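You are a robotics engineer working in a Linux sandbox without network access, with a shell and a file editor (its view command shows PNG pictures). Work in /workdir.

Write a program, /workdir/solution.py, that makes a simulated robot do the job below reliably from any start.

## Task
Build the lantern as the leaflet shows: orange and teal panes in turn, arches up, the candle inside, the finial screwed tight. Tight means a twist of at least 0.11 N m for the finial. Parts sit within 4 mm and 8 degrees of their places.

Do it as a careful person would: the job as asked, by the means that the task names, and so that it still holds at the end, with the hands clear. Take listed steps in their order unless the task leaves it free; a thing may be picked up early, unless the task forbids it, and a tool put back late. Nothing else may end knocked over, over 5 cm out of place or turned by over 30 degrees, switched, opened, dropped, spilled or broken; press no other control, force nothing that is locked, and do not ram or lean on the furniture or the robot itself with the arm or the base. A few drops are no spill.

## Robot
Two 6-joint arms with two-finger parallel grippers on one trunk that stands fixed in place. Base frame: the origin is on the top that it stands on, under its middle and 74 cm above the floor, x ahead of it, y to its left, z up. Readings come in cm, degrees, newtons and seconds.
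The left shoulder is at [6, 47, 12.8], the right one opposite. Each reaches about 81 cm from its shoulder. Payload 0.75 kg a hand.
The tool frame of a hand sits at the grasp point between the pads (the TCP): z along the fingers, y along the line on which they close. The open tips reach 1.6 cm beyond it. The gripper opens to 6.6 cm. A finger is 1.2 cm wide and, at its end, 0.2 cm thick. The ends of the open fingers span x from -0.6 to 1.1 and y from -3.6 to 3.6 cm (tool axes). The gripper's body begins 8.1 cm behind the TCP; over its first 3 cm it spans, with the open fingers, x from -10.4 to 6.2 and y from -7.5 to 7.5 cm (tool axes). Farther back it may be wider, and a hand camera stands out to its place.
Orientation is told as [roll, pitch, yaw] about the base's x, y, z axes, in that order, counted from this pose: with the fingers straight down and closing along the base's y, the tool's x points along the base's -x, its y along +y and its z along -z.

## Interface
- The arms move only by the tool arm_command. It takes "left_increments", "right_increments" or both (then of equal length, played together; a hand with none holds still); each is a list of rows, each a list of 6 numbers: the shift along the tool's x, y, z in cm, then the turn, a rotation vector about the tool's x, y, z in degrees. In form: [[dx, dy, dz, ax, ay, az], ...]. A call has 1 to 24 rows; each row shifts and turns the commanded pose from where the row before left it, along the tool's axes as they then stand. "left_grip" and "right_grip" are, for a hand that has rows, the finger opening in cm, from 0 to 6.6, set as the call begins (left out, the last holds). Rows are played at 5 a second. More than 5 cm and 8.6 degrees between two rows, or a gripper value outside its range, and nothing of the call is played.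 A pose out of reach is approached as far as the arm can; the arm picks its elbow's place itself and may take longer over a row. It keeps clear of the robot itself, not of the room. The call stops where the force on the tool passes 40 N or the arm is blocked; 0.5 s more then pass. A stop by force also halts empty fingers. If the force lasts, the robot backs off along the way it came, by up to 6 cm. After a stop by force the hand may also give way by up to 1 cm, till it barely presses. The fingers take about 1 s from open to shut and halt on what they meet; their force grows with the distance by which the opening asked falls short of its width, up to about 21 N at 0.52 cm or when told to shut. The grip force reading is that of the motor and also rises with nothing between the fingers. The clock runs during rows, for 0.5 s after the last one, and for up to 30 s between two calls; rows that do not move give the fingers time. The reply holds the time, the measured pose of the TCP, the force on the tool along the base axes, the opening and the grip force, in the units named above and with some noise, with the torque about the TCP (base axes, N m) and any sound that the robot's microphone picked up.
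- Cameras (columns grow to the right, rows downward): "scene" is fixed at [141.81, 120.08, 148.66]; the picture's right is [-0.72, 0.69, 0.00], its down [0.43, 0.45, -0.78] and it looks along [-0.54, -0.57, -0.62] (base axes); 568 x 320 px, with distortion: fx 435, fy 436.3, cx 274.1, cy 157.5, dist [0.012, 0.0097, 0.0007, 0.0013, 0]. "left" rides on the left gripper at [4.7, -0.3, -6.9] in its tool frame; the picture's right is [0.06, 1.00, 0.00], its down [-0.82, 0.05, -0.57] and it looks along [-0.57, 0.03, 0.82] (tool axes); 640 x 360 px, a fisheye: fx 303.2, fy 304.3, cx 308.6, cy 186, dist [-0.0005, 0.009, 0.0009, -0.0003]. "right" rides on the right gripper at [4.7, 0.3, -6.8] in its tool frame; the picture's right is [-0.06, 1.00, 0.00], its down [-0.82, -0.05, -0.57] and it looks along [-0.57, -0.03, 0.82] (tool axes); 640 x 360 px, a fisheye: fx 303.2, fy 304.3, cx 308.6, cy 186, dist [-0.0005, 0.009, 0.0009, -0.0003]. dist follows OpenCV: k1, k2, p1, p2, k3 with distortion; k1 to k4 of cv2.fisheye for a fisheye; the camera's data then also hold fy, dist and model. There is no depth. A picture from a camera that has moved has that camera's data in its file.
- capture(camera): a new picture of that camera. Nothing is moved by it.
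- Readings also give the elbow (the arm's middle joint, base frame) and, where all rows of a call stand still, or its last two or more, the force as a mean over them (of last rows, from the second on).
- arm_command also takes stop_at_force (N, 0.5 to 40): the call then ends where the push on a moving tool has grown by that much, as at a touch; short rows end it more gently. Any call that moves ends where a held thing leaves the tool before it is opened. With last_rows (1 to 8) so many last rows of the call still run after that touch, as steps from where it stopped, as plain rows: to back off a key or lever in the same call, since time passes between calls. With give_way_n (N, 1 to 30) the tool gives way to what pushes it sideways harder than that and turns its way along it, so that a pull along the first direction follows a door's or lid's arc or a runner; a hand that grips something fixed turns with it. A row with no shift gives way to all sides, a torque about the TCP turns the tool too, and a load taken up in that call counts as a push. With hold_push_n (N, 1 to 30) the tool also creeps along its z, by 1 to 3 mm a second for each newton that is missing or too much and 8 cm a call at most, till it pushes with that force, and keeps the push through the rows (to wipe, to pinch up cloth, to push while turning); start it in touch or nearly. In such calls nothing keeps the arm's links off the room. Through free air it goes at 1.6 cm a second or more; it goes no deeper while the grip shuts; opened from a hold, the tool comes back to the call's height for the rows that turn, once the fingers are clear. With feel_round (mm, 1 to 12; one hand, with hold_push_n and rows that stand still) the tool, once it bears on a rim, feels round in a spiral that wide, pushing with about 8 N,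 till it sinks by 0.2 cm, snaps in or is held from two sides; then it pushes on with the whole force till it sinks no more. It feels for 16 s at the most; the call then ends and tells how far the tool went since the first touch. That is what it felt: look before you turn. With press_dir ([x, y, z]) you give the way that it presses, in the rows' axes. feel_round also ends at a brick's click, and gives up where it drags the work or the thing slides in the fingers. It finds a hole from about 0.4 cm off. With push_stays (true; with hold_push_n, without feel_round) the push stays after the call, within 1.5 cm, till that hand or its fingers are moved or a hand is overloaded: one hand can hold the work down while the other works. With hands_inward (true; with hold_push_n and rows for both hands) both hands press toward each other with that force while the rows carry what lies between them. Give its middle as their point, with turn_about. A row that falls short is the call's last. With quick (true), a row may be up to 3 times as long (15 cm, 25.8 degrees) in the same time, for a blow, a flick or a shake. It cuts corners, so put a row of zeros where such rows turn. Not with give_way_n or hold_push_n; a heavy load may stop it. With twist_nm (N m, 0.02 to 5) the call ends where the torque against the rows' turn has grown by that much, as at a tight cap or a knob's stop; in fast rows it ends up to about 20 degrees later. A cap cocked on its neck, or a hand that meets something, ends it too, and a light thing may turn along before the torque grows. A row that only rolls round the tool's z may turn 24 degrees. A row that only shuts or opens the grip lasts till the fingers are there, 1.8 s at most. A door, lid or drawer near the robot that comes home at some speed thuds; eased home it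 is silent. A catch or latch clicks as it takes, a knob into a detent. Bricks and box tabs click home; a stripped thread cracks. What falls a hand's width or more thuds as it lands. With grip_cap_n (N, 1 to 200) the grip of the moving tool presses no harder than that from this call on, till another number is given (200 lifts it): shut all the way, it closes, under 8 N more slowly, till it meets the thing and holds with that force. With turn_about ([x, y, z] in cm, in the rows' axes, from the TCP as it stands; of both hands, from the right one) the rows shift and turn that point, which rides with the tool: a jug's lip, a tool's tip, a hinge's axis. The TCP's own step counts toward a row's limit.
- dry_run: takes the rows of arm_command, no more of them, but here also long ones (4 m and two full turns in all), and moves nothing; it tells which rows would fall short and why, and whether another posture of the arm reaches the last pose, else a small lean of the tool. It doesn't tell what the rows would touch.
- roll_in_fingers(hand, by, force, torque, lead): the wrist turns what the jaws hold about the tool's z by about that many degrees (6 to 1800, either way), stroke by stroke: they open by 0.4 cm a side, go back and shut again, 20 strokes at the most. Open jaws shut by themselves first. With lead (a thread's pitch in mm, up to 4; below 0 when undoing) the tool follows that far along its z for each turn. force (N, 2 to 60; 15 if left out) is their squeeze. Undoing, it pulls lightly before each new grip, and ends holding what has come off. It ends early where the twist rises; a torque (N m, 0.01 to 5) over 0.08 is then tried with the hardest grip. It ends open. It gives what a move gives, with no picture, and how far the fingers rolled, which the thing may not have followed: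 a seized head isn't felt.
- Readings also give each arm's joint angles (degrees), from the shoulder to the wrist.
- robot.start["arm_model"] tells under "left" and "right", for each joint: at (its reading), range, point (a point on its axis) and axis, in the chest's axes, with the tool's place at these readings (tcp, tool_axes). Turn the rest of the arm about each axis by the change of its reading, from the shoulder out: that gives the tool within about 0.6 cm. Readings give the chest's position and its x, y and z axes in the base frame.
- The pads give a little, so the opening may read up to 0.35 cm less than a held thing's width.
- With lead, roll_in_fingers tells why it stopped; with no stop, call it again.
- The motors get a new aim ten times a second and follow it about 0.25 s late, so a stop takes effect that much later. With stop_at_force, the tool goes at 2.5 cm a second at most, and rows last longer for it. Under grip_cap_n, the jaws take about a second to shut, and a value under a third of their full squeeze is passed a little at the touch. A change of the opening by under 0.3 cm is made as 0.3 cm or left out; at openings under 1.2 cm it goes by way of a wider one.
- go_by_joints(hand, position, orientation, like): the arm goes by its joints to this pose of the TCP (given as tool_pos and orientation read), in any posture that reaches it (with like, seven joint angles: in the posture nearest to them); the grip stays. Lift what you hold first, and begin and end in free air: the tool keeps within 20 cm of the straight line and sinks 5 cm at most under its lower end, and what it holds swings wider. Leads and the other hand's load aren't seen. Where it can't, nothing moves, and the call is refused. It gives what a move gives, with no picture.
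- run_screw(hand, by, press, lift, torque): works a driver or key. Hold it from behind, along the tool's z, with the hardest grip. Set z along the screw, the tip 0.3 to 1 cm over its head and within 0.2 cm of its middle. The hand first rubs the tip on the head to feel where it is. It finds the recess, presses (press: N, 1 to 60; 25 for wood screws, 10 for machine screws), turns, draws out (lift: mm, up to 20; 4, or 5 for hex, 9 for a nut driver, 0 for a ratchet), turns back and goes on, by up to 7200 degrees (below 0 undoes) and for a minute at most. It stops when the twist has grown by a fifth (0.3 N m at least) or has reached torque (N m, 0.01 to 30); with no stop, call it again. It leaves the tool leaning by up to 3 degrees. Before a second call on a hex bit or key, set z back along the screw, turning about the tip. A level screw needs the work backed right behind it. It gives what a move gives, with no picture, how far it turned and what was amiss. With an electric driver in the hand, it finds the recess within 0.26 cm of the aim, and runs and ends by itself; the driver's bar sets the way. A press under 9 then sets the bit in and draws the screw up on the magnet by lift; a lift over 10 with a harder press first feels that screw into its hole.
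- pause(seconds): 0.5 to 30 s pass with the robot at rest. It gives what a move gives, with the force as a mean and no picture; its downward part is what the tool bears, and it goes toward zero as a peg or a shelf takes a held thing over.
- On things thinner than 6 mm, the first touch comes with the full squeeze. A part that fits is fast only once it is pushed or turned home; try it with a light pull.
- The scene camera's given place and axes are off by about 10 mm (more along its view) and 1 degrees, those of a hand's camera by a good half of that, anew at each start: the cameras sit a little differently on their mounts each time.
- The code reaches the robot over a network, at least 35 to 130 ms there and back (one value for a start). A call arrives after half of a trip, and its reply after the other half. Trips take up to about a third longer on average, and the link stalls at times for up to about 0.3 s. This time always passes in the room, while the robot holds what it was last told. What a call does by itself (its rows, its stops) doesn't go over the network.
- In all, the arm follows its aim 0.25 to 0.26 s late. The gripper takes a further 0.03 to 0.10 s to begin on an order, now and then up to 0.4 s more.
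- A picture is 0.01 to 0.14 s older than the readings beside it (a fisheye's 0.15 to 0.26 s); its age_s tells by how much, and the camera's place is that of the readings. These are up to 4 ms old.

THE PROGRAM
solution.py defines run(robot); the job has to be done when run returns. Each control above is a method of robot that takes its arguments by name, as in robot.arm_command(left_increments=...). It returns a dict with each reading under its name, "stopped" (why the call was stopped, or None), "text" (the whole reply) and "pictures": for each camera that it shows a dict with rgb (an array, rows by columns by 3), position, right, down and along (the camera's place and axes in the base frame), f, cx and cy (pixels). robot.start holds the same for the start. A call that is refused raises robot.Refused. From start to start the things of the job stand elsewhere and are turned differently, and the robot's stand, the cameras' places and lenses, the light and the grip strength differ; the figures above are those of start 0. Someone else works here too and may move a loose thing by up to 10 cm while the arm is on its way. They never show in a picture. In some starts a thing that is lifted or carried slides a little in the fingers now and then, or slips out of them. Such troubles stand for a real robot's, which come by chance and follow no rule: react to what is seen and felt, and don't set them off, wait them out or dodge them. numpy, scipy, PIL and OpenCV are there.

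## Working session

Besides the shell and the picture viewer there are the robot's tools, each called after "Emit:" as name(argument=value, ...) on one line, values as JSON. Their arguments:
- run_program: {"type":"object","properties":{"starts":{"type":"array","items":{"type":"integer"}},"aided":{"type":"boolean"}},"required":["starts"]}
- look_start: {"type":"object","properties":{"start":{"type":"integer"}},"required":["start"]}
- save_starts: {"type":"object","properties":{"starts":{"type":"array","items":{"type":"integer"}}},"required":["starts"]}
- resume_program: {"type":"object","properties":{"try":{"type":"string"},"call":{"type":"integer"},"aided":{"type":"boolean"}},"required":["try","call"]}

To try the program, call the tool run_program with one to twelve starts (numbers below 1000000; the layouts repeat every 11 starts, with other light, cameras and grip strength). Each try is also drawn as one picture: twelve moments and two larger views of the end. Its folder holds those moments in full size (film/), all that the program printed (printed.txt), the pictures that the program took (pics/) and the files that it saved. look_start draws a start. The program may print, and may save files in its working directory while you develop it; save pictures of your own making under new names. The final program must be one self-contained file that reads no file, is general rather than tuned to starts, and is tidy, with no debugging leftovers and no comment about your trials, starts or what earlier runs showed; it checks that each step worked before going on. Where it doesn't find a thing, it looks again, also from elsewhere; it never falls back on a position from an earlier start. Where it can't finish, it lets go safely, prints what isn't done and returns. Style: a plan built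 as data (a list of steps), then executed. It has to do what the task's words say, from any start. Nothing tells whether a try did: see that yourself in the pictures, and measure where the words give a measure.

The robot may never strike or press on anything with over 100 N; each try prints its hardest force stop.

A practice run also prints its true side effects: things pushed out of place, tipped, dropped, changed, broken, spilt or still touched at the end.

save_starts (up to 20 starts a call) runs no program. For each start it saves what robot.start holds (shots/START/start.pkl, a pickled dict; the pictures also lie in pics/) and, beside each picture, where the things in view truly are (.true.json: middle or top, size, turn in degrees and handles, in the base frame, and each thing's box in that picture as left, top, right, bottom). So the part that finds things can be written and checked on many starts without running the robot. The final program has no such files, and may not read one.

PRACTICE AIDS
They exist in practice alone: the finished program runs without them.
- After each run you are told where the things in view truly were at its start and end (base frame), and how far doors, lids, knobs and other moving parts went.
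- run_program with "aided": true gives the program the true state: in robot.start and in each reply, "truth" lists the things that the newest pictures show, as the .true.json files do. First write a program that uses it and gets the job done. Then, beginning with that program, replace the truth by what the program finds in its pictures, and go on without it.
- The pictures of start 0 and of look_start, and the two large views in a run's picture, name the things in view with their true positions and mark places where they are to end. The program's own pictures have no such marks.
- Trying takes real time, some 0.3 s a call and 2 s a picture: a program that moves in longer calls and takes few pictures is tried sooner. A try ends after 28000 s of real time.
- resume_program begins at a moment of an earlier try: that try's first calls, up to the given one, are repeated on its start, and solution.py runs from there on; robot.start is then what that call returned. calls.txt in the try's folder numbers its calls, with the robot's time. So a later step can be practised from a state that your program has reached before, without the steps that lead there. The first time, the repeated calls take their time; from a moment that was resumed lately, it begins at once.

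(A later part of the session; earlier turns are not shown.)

View /workdir/tmp/m.png

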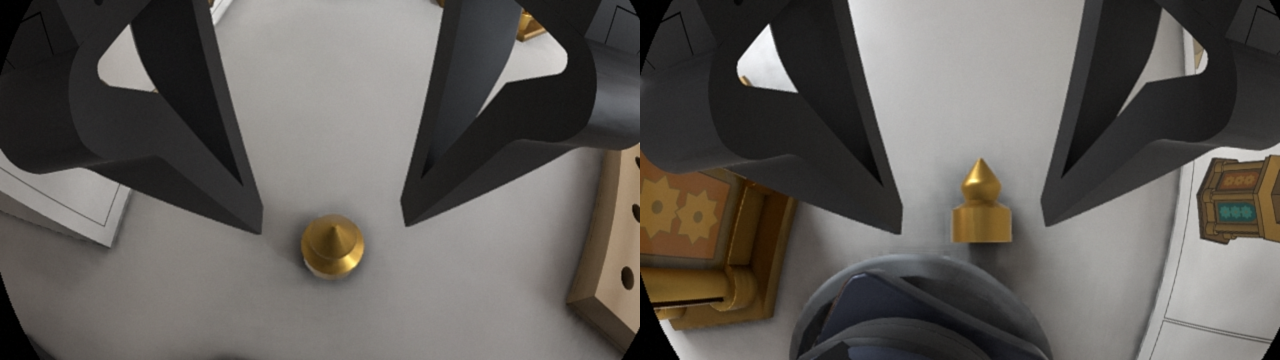

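```bash
cd /workdir && ls && wc -l src/*
```

```text
dev
pics
runs
shots
solution.py
src
src_v34
src_v36
src_v39
src_v41
src_v43
src_v44
src_v45
src_v46
start0
tmp
    5 src/_head.txt
    6 src/a_dev.py
  106 src/a_geom.py
  258 src/b_arm.py
  120 src/c_shape.py
   76 src/d_parts.py
  154 src/e_view.py
   59 src/f_calib.py
  103 src/g_things.py
  120 src/g_tz_find.py
  539 src/h_builder.py
  299 src/i_steps.py
 1845 total
```

```bash
cd /workdir && cat src/i_steps.py
```

```text
# ----------------------------------------------------------------------------
# The steps of the leaflet
# ----------------------------------------------------------------------------

LEAST_SWING = 8                            # the base cannot be turned by less
ROOF_SEAT = 12.6
FINIAL_SEATS = [upright(0, 0, ROOF_SEAT + COLLAR_TOP, yaw) for yaw in range(0, 360, 30)]
STROKE = 150                               # the last joint turns this far either way
TIGHT = 0.17                               # N m over the wrist's own friction


class Builder(Hands):
    def base_goal(self, gain):
        """Where the base should stand for each arm to reach its seats; None if that gains too little."""
        others = Obstacles([s for thing in self.things[1:] for s in thing.solids(without=thing.parts)])
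        rim = outline(hexagon(9, 0.5), 2.0, 0.01)[:, :3]
        panes, posts = (self.arm_for(thing).shoulder * [1, 1, 0] for thing in (self.rack, self.block))
        now, moves, turns = self.base.pose, grid(span(6, 0.5), span(12, 0.5), [0.0]), span(27, 3)
        centres, costs = now[:3, 3] * [1, 1, 0] + moves, []
        towards = np.degrees(np.arctan2(*(panes - centres).T[1::-1]))
        for angle in turns:
            yaw = yaw_of(now) + angle
            aslant = np.radians(30 - np.abs(wrap(yaw - towards, 60)))    # the farthest pane; a slant lets the hand lean
            farthest = np.linalg.norm(panes - centres, axis=1) + 5.6 * (np.cos(aslant) - np.sin(aslant))
            gaps = others.gaps((centres[:, None] + apply(turn(2, yaw), rim)).reshape(-1, 3)).reshape(len(moves), -1).min(1)
            costs.append(2 * np.maximum(farthest - 49.7, 0) ** 2 + 9 * np.maximum(17 - centres[:, 0], 0) ** 2
                         + 2 * np.maximum(np.linalg.norm(posts - centres, axis=1) - 49.7, 0) ** 2
                         + 25 * np.maximum(1.4 - gaps, 0) ** 2 + 0.03 * np.sum(moves ** 2, 1) + 0.4 * np.sqrt(abs(angle)))
        i, unturned = np.argmin(np.min(costs, axis=1)), len(turns) // 2
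        i = i if abs(turns[i]) > LEAST_SWING else unturned
        j, stay = np.argmin(costs[i]), costs[unturned][len(moves) // 2]
        note("  goal", moves[j], turns[i], round(costs[i][j], 1), round(stay, 1))
        return shift(*moves[j]) @ now @ turn(2, turns[i]) if stay > costs[i][j] + gain else None

    def base_handle(self, arm, goal):
        """A grasp on the base, its width, and the move that it makes: the ring slides it, a socket swings it round."""
        now = self.base.pose
        angle = yaw_of(inverse(now) @ goal)
        ring = hand_pose(0, 0, 1.3, 60 * arm.sign - yaw_of(now)), 4.74, inverse(now) @ goal @ turn(2, -angle)
        points, obstacles, ways = hand_points(4.2), Obstacles(self.solids(self.base)), [(100, *ring)]
        for k, yaw in grid(np.arange(6), [-90, 90]) if abs(angle) > LEAST_SWING else ():
            grasp, pivot = turn(2, 60 * k) @ hand_pose(SOCKET_RADIUS, 0, 1.3, yaw), turn(2, 60 * k) @ shift(-4.9)
            move = pivot @ turn(2, angle) @ inverse(pivot)
            cost = sum(awkwardness(arm, T @ grasp, (0, 7), points, obstacles) for T in (now, now @ move))
            ways.append((cost + 3 * np.linalg.norm((now @ move - goal)[:2, 3]), grasp, 2.16, move))
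        return min(ways, key=lambda way: way[0])[1:]

    def over_base(self, arm, grasp, opening):
        """Bring the open hand down over a grasp on the base, by sight; tells whether the base is right under it."""
        self.go(arm, shift(z=7) @ self.base.pose @ grasp, still=1, grip=opening)
        if not self.right_there(self.look(arm), self.base):
            return False
        arm.move(shift(z=3) @ self.base.pose @ grasp, pace=1.5, still=1)
        return self.right_there(self.look(arm), self.base)

    def set_base(self):
        """Slide the base to where both arms reach it."""
        for attempt in range(8):
            goal = self.base_goal(1.5 + attempt)
            if goal is None:
                return
            arm = self.arm_for(self.base)
            grasp, width, move = self.base_handle(arm, goal)
            if not self.over_base(arm, grasp, width + 1.5):
                continue
            if arm.lower(self.base.pose @ grasp, 0.25, 2) and abs(arm.grip(0) - width) < 0.4:
                grasp = inverse(self.base.pose) @ arm.pose
                target = self.base.pose @ move @ grasp
                for _ in range(3):
                    arm.move(target, pace=1.0)
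                    if np.linalg.norm((target - arm.pose)[:2, 3]) < 0.4:
                        break
                self.base.pose = level(arm.pose @ inverse(grasp))
                note("  slid", _, to_vector(inverse(target) @ arm.pose))
            arm.relax()
            arm.grip(width + 1.5)
            arm.move(shift(z=7) @ arm.pose, still=1)
            if not self.sight(self.look(arm), self.base, yaw=12):
                self.seek(self.base)

    def add_candle(self):
        self.set_base()
        self.add(self.candle, None, CANDLE_KIND, "candle", [upright(0, 0, 0.8, yaw) for yaw in range(0, 360, 30)])

    def add_post(self):
        """The next post goes into the free socket farthest from the arm, so that none is in the way later."""
        shoulder = self.arm_for(self.block).shoulder
        socket = max((k for k in range(6) if ("post", k) not in self.base.parts),
                     key=lambda k: np.linalg.norm((self.base.pose @ SOCKETS[k])[:3, 3] - shoulder))
        key = max(self.block.parts, key=lambda k: np.linalg.norm(self.block.pose_of(k)[:3, 3] - shoulder), default=None)
        self.add(self.block, key, POST_KIND, ("post", socket), [SOCKETS[socket] @ turn(2, 120 * k) for k in range(3)])

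    def add_pane(self, colour):
        """Orange panes go into the even slots, teal ones into the odd."""
        slot = next(k for k in range(colour == "teal", 6, 2) if ("pane", k) not in self.base.parts)
        key = min((k for k in self.rack.parts if self.colours[k] == colour),
                  key=lambda k: abs(self.rack.pose_of(k)[1, 3]), default=None)
        self.add(self.rack, key, PANE_KIND, ("pane", slot), [SLOTS[slot], SLOTS[slot] @ turn(2, 180)])

    def add_roof(self):
        """The roof hides the lantern from the hand that holds it, so the empty hand looks first."""
        seats = [upright(0, 0, ROOF_SEAT, 60 * k) for k in range(6)]
        for attempt in range(3):
            arm = self.arm_for(self.roof)
            grasp, seat = self.choose_grasp(arm, self.roof, None, ROOF_KIND, seats)
            self.go(arm, self.base.pose @ seat @ shift(z=ROOF_KIND.depth + HOVER + 0.3) @ grasp, still=1, grip=ROOF_KIND.opening)
            if self.sight(self.look(arm), self.base):
                break
            self.seek(self.base)
        self.add(self.roof, None, ROOF_KIND, "roof", seats)
        self.tallest = ROOF_SEAT + ROOF_KIND.height

    def bring_finial_near(self):
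        """Where the hand can only take the finial aslant, set it down where it can take it from straight above."""
        arm = self.arm_for(self.finial)
        if self.best_grasp(arm, self.finial, None, FINIAL_KIND, FINIAL_SEATS, [0])[0] is not None:
            return
        spots = grid(np.arange(2, 31), -arm.sign * np.arange(12, 42), [1.0])
        spots = spots[np.hypot(*(spots - arm.shoulder)[:, :2].T) > 27]
        room = np.minimum(Obstacles(self.solids(self.finial)).gaps(spots), 6)
        spot = spots[np.argmax(room + 0.4 * np.minimum(np.linalg.norm(spots - self.base.pose[:3, 3], axis=1), 23))]
        places = [inverse(self.base.pose) @ upright(*spot[:2], 0, yaw) for yaw in range(0, 360, 30)]
        arm, place = self.fetch(self.finial, None, FINIAL_KIND, places)
        self.go(arm, self.carrying(arm, place, 2))
        self.sink(arm, place, 0.7)
        arm.move(self.carrying(arm, place, -0.1), pace=0.3, learn=0, stop_at_force=8)
        self.finial.pose = level(arm.pose @ arm.load.held)
        self.let_go(arm, FINIAL_KIND)

    def wound_back(self, arm, height, held):
        """The pose of the hand over the stud with its last joint at the start of a stroke."""
        poses = [self.base.pose @ FINIAL_SEATS[0] @ upright(0, 0, height, yaw) @ inverse(held) for yaw in range(0, 360, 4)]
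        angles = [np.inf if q is None else arm.sign * q[5] for q in map(arm.joints_for, poses)]
        return poses[np.argmin(np.abs(np.array(angles) + STROKE))]

    def set_on_stud(self, arm, seat):
        for count, nudge in enumerate(NUDGES):
            self.line_up(arm, seat, nudge, count == 0)
            self.sink(arm, seat @ shift(*nudge), 0.5)
            self.see_load(arm)
            miss = self.offset(arm, seat)
            note("  on stud", miss)
            if np.hypot(*miss[:2]) < 0.15 and miss[2] < 0.85 and np.hypot(*miss[3:5]) < 3.5:
                return
            arm.move(self.hovering(arm, seat), pace=1.2, still=1)
        raise Trouble("the finial does not go onto its stud")

    def add_finial(self):
        self.bring_finial_near()
        arm, _ = self.fetch(self.finial, None, FINIAL_KIND, FINIAL_SEATS, [0])
        load, seat = arm.load, inverse(self.base.pose) @ self.wound_back(arm, 0, arm.load.held) @ arm.load.held
        self.set_on_stud(arm, seat)
        arm.load, self.tallest = None, seat[2, 3] + FINIAL_KIND.height + 0.6
        tight = self.screw(arm)
        self.let_go(arm, FINIAL_KIND)
        if not (self.check(arm, FINIAL_KIND, seat) and tight):
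            raise Dropped(load)
        self.base.parts["finial"] = FINIAL, seat
        self.park(arm)

    def stroke(self, arm, idle):
        """One clockwise stroke, in small steps while the twist is up. Tells whether the finial got tight."""
        while arm.angle < STROKE - 1:
            free = arm.spin(min(arm.angle + 75, STROKE), 3.5, twist_nm=0.07)
            if free and (len(idle) < 4 or arm.twist < np.median(idle) + 0.065):
                idle.append(arm.twist)
                continue
            note("  rises", np.round(np.median(idle or [0]), 2), arm.q[5].round(1), arm.twist, "S" * bool(arm.reply["stopped"]))
            twists = [0.0] * 5
            while arm.angle < STROKE + 15 and (len(twists) < 14 or np.mean(twists[-6:]) > 0.045):
                arm.spin(arm.angle + 0.8)
                twists.append(arm.twist - np.median(idle or [0.06]))
                note("   ", arm.q[5].round(1), arm.twist)
                if np.mean(twists[-6:]) > TIGHT or twists[-1] > TIGHT + 0.12:
                    return True
        return False

    def screw(self, arm):
        """Turn the finial stroke by stroke. Tells whether it got tight."""
        idle, held = [], inverse(FINIAL_KIND.grasp(0, 0))
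        for stroke in range(16):
            if self.stroke(arm, idle):
                note("  tight", stroke, arm.angle.round())
                return True
            arm.relax()
            arm.grip(3.8)
            arm.spin(-STROKE)
            arm.settle(self.wound_back(arm, max(0.5 - 0.06 * stroke, 0.15), held), across=0.1, along=0.2, tries=4)
            if abs(arm.grip(0) - FINIAL_KIND.width) > 0.25:
                break
            note("  stroke", stroke, arm.width)
        return False

    def see_roof(self, view, seat):
        """How far a side view shows the roof from its seat, and how much to trust that in each direction."""
        if self.anchor(view, [], yaw=6).share < 0.5:
            self.seek(self.base)
            raise Trouble("the lantern is not where it was")
        offsets = changes((0.6, 0.15), (0.6, 0.15), (0.3, 0.15), yaw=(24, 2))
        fit = search_pose([view], self.roof.shape(), seat, offsets, [0.4, 0.4, 0.3, 1, 1, 6], keep=3)
        note("  roof", round(fit.share, 2), fit.count, to_vector(inverse(seat) @ fit.pose))
        vdebug([view], self.roof.shape(), seat, fit, [])
        if fit.share < 0.35:
            raise Trouble("the roof is not seen on the posts")
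        along = unit(apply(inverse(seat), view.eye) * [1, 1, 0])
        return to_vector(inverse(seat) @ fit.pose)[[0, 1, 5]], np.eye(3) - 0.9 * np.outer(along, along)

    def roof_error(self):
        """Look from both sides at the roof against the rest of the lantern. Gives its pose in the frame of its seat."""
        seat, sightings = self.base.pose @ shift(z=ROOF_SEAT), []
        for arm in self.arms:
            best = polar(0.94, -55 * arm.sign, 0.34)
            self.face(arm, seat[:3, 3], lambda eye: 2 - np.linalg.norm(unit(eye - seat[:3, 3]) - best))
            sightings.append(self.see_roof(self.look(arm), seat))
        x, y, yaw = np.linalg.solve(sum(trust for _, trust in sightings), sum(trust @ miss for miss, trust in sightings))
        note("  error", np.array([x, y, yaw]), (seat[:3, :3] @ [x, y, 0])[:2])
        self.roof.pose = seat @ upright(x, y, 0, yaw)
        return upright(x, y, 0, yaw)

    def shift_roof(self, move):
        """Take the roof by its collar and move it on the posts."""
        arm = self.arm_for(self.base)
        grasp = ROOF_KIND.grasp(60 * arm.sign - yaw_of(self.roof.pose), 0)
        self.go(arm, arm.raised(self.roof.pose @ grasp, self.tallest + 1.5), still=1, grip=ROOF_KIND.opening)
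        fit = search_pose([self.look(arm)], self.roof.shape(), self.roof.pose, changes((1, 0.15), (1, 0.15), yaw=(8, 2)),
                          [0.5, 0.5, 0.3, 0.7, 0.7, 5])
        note("  top", round(fit.share, 2), fit.count, to_vector(inverse(self.roof.pose) @ fit.pose))
        if fit.share > FOUND:
            if arm.lower(fit.pose @ grasp, 0.07, 4) and abs(arm.grip(0) - ROOF_KIND.width) < 0.2:
                arm.settle(shift(z=0.1) @ fit.pose @ move @ grasp, across=0.06, along=0.3, tries=4)
                note("  shifted", to_vector(inverse(fit.pose @ move @ grasp) @ arm.pose))
            self.let_go(arm, ROOF_KIND)
        self.park(arm)

    def straighten_roof(self):
        """Tightening may turn or shift the roof on the posts; set it back."""
        if "roof" in self.base.parts:
            self.roof.pose, self.roof.parts = self.base.pose_of("roof"), {"finial": (FINIAL, shift(z=COLLAR_TOP))}
            del self.base.parts["roof"], self.base.parts["finial"]
        for tries_left in (3, 2, 1, 0):
            error = self.roof_error()
            if np.hypot(*error[:2, 3]) < 0.2 + 0.1 * (not tries_left) and abs(yaw_of(error)) < 3 + 3 * (not tries_left):
                return
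            self.shift_roof(inverse(error))
        raise Trouble("the roof does not sit straight")

    def clear_hands(self):
        for arm in self.arms:
            self.park(arm)

    def empty_hands(self):
        for arm in self.arms:
            if arm.load:
                self.put_back(arm)
            elif arm.reply[arm.side + "_grip_force"] > 10:
                arm.relax()
                arm.grip(min(arm.width + 1.2, 6.6))

    def perform(self, step, arguments):
        """Do a step; if it fails, get its part back onto the table and try again."""
        for tries_left in (3, 2, 1, 0):
            try:
                return step(self, *arguments)
            except Trouble as trouble:
                note("  TROUBLE", trouble)
                if not tries_left or isinstance(trouble, Blocked):
                    raise
                self.empty_hands()
                if isinstance(trouble, Dropped):
                    self.track_down(trouble.load)

    def give_up(self):
        """Let go safely, and take the hands away."""
        for action in (self.empty_hands, self.clear_hands):
            with suppress(Trouble, self.robot.Refused):
                action()


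PLAN = [("look round", Builder.survey, ()),
        ("set the base", Builder.set_base, ()),
        ("the candle", Builder.add_candle, ()),
        *[("post %d" % n, Builder.add_post, ()) for n in range(1, 7)],
        *[("%s pane %d" % (colour, n), Builder.add_pane, (colour,)) for colour in ("orange", "teal") for n in (1, 2, 3)],
        ("the roof", Builder.add_roof, ()),
        ("the finial", Builder.add_finial, ()),
        ("straighten the roof", Builder.straighten_roof, ()),
        ("clear the hands", Builder.clear_hands, ())]


def run(robot):
    builder = Builder(robot)
    for done, (_, step, arguments) in enumerate(PLAN):
        try:
            builder.perform(step, arguments)
        except (Trouble, robot.Refused) as trouble:
            builder.give_up()
            print("Stopped: %s. Not done: %s." % (trouble, ", ".join(name for name, _, _ in PLAN[done:])))
            return
    print("The lantern is built.")
```

```bash
cd /workdir && sed -n 1,290p src/h_builder.py
```

```text
# ----------------------------------------------------------------------------
# The kinds of parts: how each is held and how deep it goes in
# ----------------------------------------------------------------------------

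ANY_YAW = range(0, 360, 15)
ANY_PITCH = (0, 5, -5, 10, -10, 15, -15, 20, -20, 25, 30)
ASLANT = (40, 50)


@dataclass
class Kind:
    name: str
    shape: Shape
    height: float
    width: float                           # as the fingers read it
    depth: float                           # how deep it is put into its seat
    grip_height: float
    opening: float
    foot: float = 0.0                      # half the width of its foot
    tips: tuple = (0.0, 0.0)               # how far the fingertips go beside and beyond the grip height
    drop: float = 0.0                      # how high over its seat it is let go
    slide: float = 0.0                     # the allowance for its sliding down in the fingers
    yaws: tuple = ANY_YAW
    pitches: tuple = ANY_PITCH

    @property
    def hover(self):
        """This far above the grasp the fingers are clear."""
        return self.height - self.grip_height + 1.5

    def grasp(self, yaw, pitch):
        """The pose of the fingertips in the part's frame."""
        beside, beyond = self.tips
        return hand_pose(0, 0, self.grip_height + beyond, yaw, pitch) @ shift(beside, 0, beyond)


CANDLE_KIND = Kind("candle", CANDLE, 7.8, 3.62, 1.47, 2.8, 5.6, foot=1.9, slide=2.5)
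POST_KIND = Kind("post", POST, POST_HEIGHT, 1.67, 1.7, 8.8, 3.2, slide=2.5)
PANE_KIND = Kind("pane", PANE, PANE_HEIGHT, 0.18, 11.0, 7.2, 1.4, foot=2.8, tips=(0, 2.6), yaws=(0, 180), pitches=ANY_PITCH[:-1])
ROOF_KIND = Kind("roof", ROOF, 8.1, 2.9, 1.0, 5.9, 5.0, foot=6.5, pitches=ANY_PITCH[:6])
FINIAL_KIND = Kind("finial", FINIAL, 3.8, 2.55, 0.8, 0.35, 4.6, tips=(FINGERTIP[0, 3], 0))

# A post or pane that has fallen over: how it is held then, and the ways it may lie
FALLEN = {"post": (replace(POST_KIND, grip_height=8.5, tips=(0, 0.6), pitches=ASLANT),
                   [shift(z=0.88) @ turn(1, 90) @ upright(0, 0, -POST_HEIGHT / 2, roll) for roll in (0, 30, 60, 90)]),
          "pane": (replace(PANE_KIND, width=5.55, opening=6.6, grip_height=9.7, tips=(0, 0), depth=8.8, drop=2.2,
                           yaws=(90, 270), pitches=ASLANT),
                   [shift(z=0.135) @ turn(0, 90) @ shift(z=-PANE_HEIGHT / 2)])}


class Load:
    """A part in a hand: its kind, its pose in the hand, and where it was taken from."""

    def __init__(self, kind, held, thing, key, origin):
        self.kind, self.held, self.thing, self.key, self.origin = kind, held, thing, key, origin

    def returned(self):
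        self.thing.restore(self.key, self.kind.shape, self.origin)


# ----------------------------------------------------------------------------
# The workbench: what stands where, and looking for it
# ----------------------------------------------------------------------------

POST_TOP = SOCKETS[0][2, 3] + POST_HEIGHT
LOOKOUTS = [[(10, 26, 90), (14, 24, 135), (18, 21, 180), (30, 24, 180), (30, 6, 180)],   # x, out to the side, yaw
            [(22, 24, 90), (8, 20, 150), (25, 28, 50), (20, 20, 0), (24, 10, 120)]]
AROUND_BASE = [(140, 4, 17), (140, 2, 10), (70, 5, 17), (70, 2, 10), (0, 2, 10), (0, 4, 17)]   # yaw, set back, height
FOUND = 0.55                               # the share of its edges that shows a thing is there
SEEN = 0.45                                # the same where it is known to be near


class Bench:
    def __init__(self, robot):
        self.robot = robot
        self.arms = [Arm(robot, "left"), Arm(robot, "right")]
        self.base = Thing("base", BASE, 60)
        self.block = Thing("post block", BLOCK, 360, enumerate((POST, seat) for seat in BLOCK_SEATS))
        self.rack = Thing("pane rack", RACK, 180, enumerate((PANE, seat) for seat in RACK_SEATS))
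        self.roof = Thing("roof", ROOF, 60)
        self.finial = Thing("finial", FINIAL, 0)
        self.candle = Thing("candle", CANDLE, 0)
        self.loose = [self.rack, self.block, self.roof, self.finial, self.candle]
        self.fallen = Thing("fallen part", Shape(), 360)
        self.things = [self.base, *self.loose, self.fallen, Thing("mast", MAST, 0, pose=np.eye(4))]
        self.colours = {}                  # of the panes in the rack
        self.tallest = POST_TOP

    def look(self, arm):
        return View(self.robot.capture(camera=arm.side)["pictures"][arm.side], arm)

    def solids(self, but=None, key=None, grow=0.0):
        """The solids of everything on the table, but for one thing or one of its parts."""
        return [s for thing in self.things if thing is not but or key is not None
                for s in thing.solids(grow, without=[key] * (thing is but))]

    def other(self, arm):
        return self.arms[arm is self.arms[0]]

    def make_way(self, arm):
        other = self.other(arm)
        if np.linalg.norm((other.pose - self.rest(other))[:3, 3]) > 3:
            self.park(other)

    def clearance(self, arm):
        """The height at which a hand, with what it holds, passes over everything."""
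        return self.tallest + 2 + (arm.load.kind.grip_height + arm.load.kind.slide if arm.load else 0)

    def go(self, arm, T, **options):
        """Take the hand, with what it holds, over everything to a pose."""
        self.make_way(arm)
        arm.travel(T, self.clearance(arm), **options)

    @staticmethod
    def rest(arm):
        return hand_pose(27, -30 * arm.sign, 26, -10 * arm.sign)

    def park(self, arm):
        arm.travel(self.rest(arm), self.clearance(arm))

    def arm_for(self, thing):
        return self.arms[int(thing.pose[1, 3] < 0)]

    def look_round(self, arm, lookouts):
        views = []
        for x, y, yaw in lookouts:
            self.go(arm, hand_pose(x, -arm.sign * y, 27, arm.sign * yaw, 15), still=1)
            views.append(self.look(arm))
        return views

    def locate(self, thing, views):
        """Search some views for a thing; tells whether it was found."""
        results = []
        for arm in self.arms:
            own = [view for view in views if view.arm is arm]
            sides = sorted((-46 * arm.sign, (14 if thing is self.base else 3) * arm.sign))
            if own:
                results.append(find(thing, own, (-8, sides[0]), (40, sides[1]), self.solids(thing)))
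        share, fits = max(results, key=lambda result: result[0])
        if share > FOUND:
            thing.pose = level(max((fit for _, fit in fits), key=lambda fit: fit.count).pose)
        note("  locate", thing.name, round(share, 2), None if thing.pose is None else thing.pose[:2, 3])
        return share > FOUND

    def seek(self, thing, rounds=LOOKOUTS):
        """Look for a thing from more and more places till it is found."""
        arms = self.arms if thing.pose is None or thing.pose[1, 3] > 0 else self.arms[::-1]
        for lookouts in rounds:
            for arm in arms:
                if not (arm.load and arm.load.kind is ROOF_KIND) and self.locate(thing, self.look_round(arm, lookouts)):
                    return
        raise Trouble("the %s is not to be seen" % thing.name)

    def sight(self, view, thing, blockers=(), yaw=4):
        """Set a thing's pose by a near view; tells whether it is still about where it was."""
        blockers = self.solids(thing, grow=0.1) + list(blockers)
        sigma = [1, 1, 0.5, 0.7, 0.7, 3 if thing.symmetry else 0]
        shape = thing.shape()
        fit = fit_pose([view], shape, thing.pose, sigma, blockers, prior=level(thing.pose))
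        if fit.share < 0.75 or np.linalg.norm(fit.pose[:3, 3] - thing.pose[:3, 3]) > 0.15:
            offsets = changes((1.8, 0.15), (1.8, 0.15), (0.6, 0.3), yaw=(yaw * bool(thing.symmetry), 2))
            wide = search_pose([view], shape, level(thing.pose), offsets, sigma, blockers)
            fit = max(fit, wide, key=Fit.merit)
        note("  sight", thing.name, round(fit.share, 2), fit.count, to_vector(inverse(thing.pose) @ fit.pose))
        found = fit.count > 25 and fit.share > (SEEN if fit.count > 150 else FOUND)
        if found:
            thing.pose = fit.pose
        return found

    def right_there(self, view, thing):
        """Tell whether a near view shows a thing just where the hand is going; if it is gone, look for it."""
        expected = thing.pose
        if not self.sight(view, thing):
            self.seek(thing)
            return False
        return np.linalg.norm((thing.pose - expected)[:2, 3]) < 0.7

    def circle_base(self, arm, sightings):
        """Look at the base from all round, for the calibration."""
        for yaw, back, height in AROUND_BASE:
            for attempt in range(3):
                x, y, _ = self.base.pose[:3, 3] - polar(back, yaw * arm.sign)
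                self.go(arm, hand_pose(x, y, height, yaw * arm.sign), still=1)
                view = self.look(arm)
                fit = search_pose([view], BASE, self.base.pose, changes((2.5, 0.25), (2.5, 0.25), (1, 0.5), yaw=(4, 2)),
                                  [2, 2, 2, 4, 4, 4], blur=2.5)
                if fit.share > FOUND:
                    sightings[-1].append((view, fit))
                    break
                self.seek(self.base)
                sightings.append([])

    def survey(self):
        """Calibrate both arms and find everything."""
        views, sightings = [], [[]]
        for arm in sorted(self.arms, key=lambda a: -abs(a.pose[1, 3])):
            self.park(arm)
        for arm in self.arms:
            own = self.look_round(arm, LOOKOUTS[0])
            calibrate_eye(arm, own)
            if not self.locate(self.base, own[-1:]):
                self.seek(self.base)
            self.circle_base(arm, sightings)
            views += own
        self.base.pose = calibrate_joints(sightings)
        for view in views:
            view.locate()
        for arm in self.arms:
            arm.room = room_beside(arm, [view for view in views if view.arm is arm])
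        note("  room", [arm.room for arm in self.arms])
        for thing in [thing for thing in self.loose if not self.locate(thing, views)]:
            self.seek(thing, LOOKOUTS[::-1])
        self.sort_panes([view for view in views if view.arm is self.arm_for(self.rack)])

    def sort_panes(self, views):
        """Tell the three orange panes from the three teal ones."""
        seen = tints(views, self.rack)
        if len(seen) < 5:
            seen.update(tints(self.look_round(self.arm_for(self.rack), LOOKOUTS[1]), self.rack))
        if len(seen) < 5:
            raise Trouble("the colours of the panes are not to be seen")
        middle = (min(seen.values()) + max(seen.values())) / 2
        order = sorted(self.rack.parts, key=lambda key: seen.get(key, middle))
        self.colours = dict(zip(order, ["orange"] * 3 + ["teal"] * 3))


# ----------------------------------------------------------------------------
# Taking parts and putting them in
# ----------------------------------------------------------------------------

HOVER = 0.8                                # a part is brought at least this high over the mouth of its seat
PADS = shift(z=-0.8)                       # where a part swings in the fingers
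SLIDES = changes(x=(0.45, 0.15), z=(2.2, 0.1), pitch=(12, 1)) - [0, 0, 1, 0, 0, 0]
VIEWPOINTS = grid(np.arange(15, 140, 10), [26, 30, 34, 38], [20, 30, 40])   # bearing, distance, elevation
NUDGES = [(0, 0), *(polar(0.08 * np.sqrt(k), 137.5 * k)[:2] for k in range(15))]   # a spiral round the mouth


class Hands(Bench):
    def grasps(self, arm, thing, key, kind, seats, pitches):
        """The ways to hold a part both where it is and on one of the seats, the least awkward first."""
        part = thing.pose_of(key)
        points, obstacles = hand_points(kind.opening), Obstacles(self.solids(thing, key))
        near = [other.top() for other in self.things[:-1] if other.pose is not None and other is not self.base
                and np.linalg.norm(other.pose[:2, 3] - part[:2, 3]) < 22]
        rise = np.array([0, 0.5, 1]) * max(max(near, default=0) + 1 - part[2, 3], kind.hover)
        queue = sorted(((pitch / 8) ** 2, "take", yaw, pitch, 0) for pitch in pitches for yaw in kind.yaws
                       if from_above(part @ kind.grasp(yaw, pitch)))
        while queue and queue[0][0] < np.inf:
            cost, stage, yaw, pitch, k = heapq.heappop(queue)
            grasp = kind.grasp(yaw, pitch)
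            if stage == "take":
                heapq.heappush(queue, (cost + awkwardness(arm, part @ grasp, rise, points, obstacles), "put", yaw, pitch, 0))
            elif stage == "put":
                costs = [awkwardness(arm, self.base.pose @ seat @ grasp, (0, kind.depth + HOVER), points, obstacles)
                         for seat in seats]
                heapq.heappush(queue, (cost + min(costs), "done", yaw, pitch, np.argmin(costs)))
            else:
                note("  grasp", round(cost, 1), pitch, yaw)
                yield grasp, seats[k]

    def best_grasp(self, arm, thing, key, kind, seats, pitches):
        """The best grasp, with its seat, that the robot's own body leaves room for."""
        self.make_way(arm)
        for grasp, seat in self.grasps(arm, thing, key, kind, seats, pitches):
            if arm.gets_to(shift(z=-0.4) @ thing.pose_of(key) @ grasp, self.tallest + 2):
                return grasp, seat
        return None, None

    def choose_grasp(self, arm, thing, key, kind, seats, pitches=None):
        """A grasp and its seat; the arm leans out further only for a pane that cannot be had otherwise."""
        room = arm.room
        for arm.room in np.arange(room, (MOST_ROOM if thing is self.rack else room) + 0.1, 1.5):
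            grasp, seat = self.best_grasp(arm, thing, key, kind, seats, pitches or kind.pitches)
            if grasp is not None:
                return grasp, seat
        arm.room = room
        raise Trouble("there is no way to reach the %s" % kind.name)

    def see_part(self, view, thing, key, kind):
        """The pose of a part that stands in a holder."""
        if key is None:
            return thing.pose
        offsets = changes(yaw=(60 * (kind.shape is POST), 6))
        blockers = self.solids(thing, key, 0.05)
        sigma = [0.03, 0.1, 0.02, 1, 0.1, 2] if kind.shape is PANE else [0.1, 0.1, 0.05, 1, 1, 4]
        fit = search_pose([view], kind.shape, thing.pose_of(key), offsets, sigma, blockers)
        note("  part", round(fit.share, 2), fit.count, to_vector(inverse(thing.pose_of(key)) @ fit.pose))
        return fit.pose

    def fetch(self, thing, key, kind, seats, pitches=None):
```

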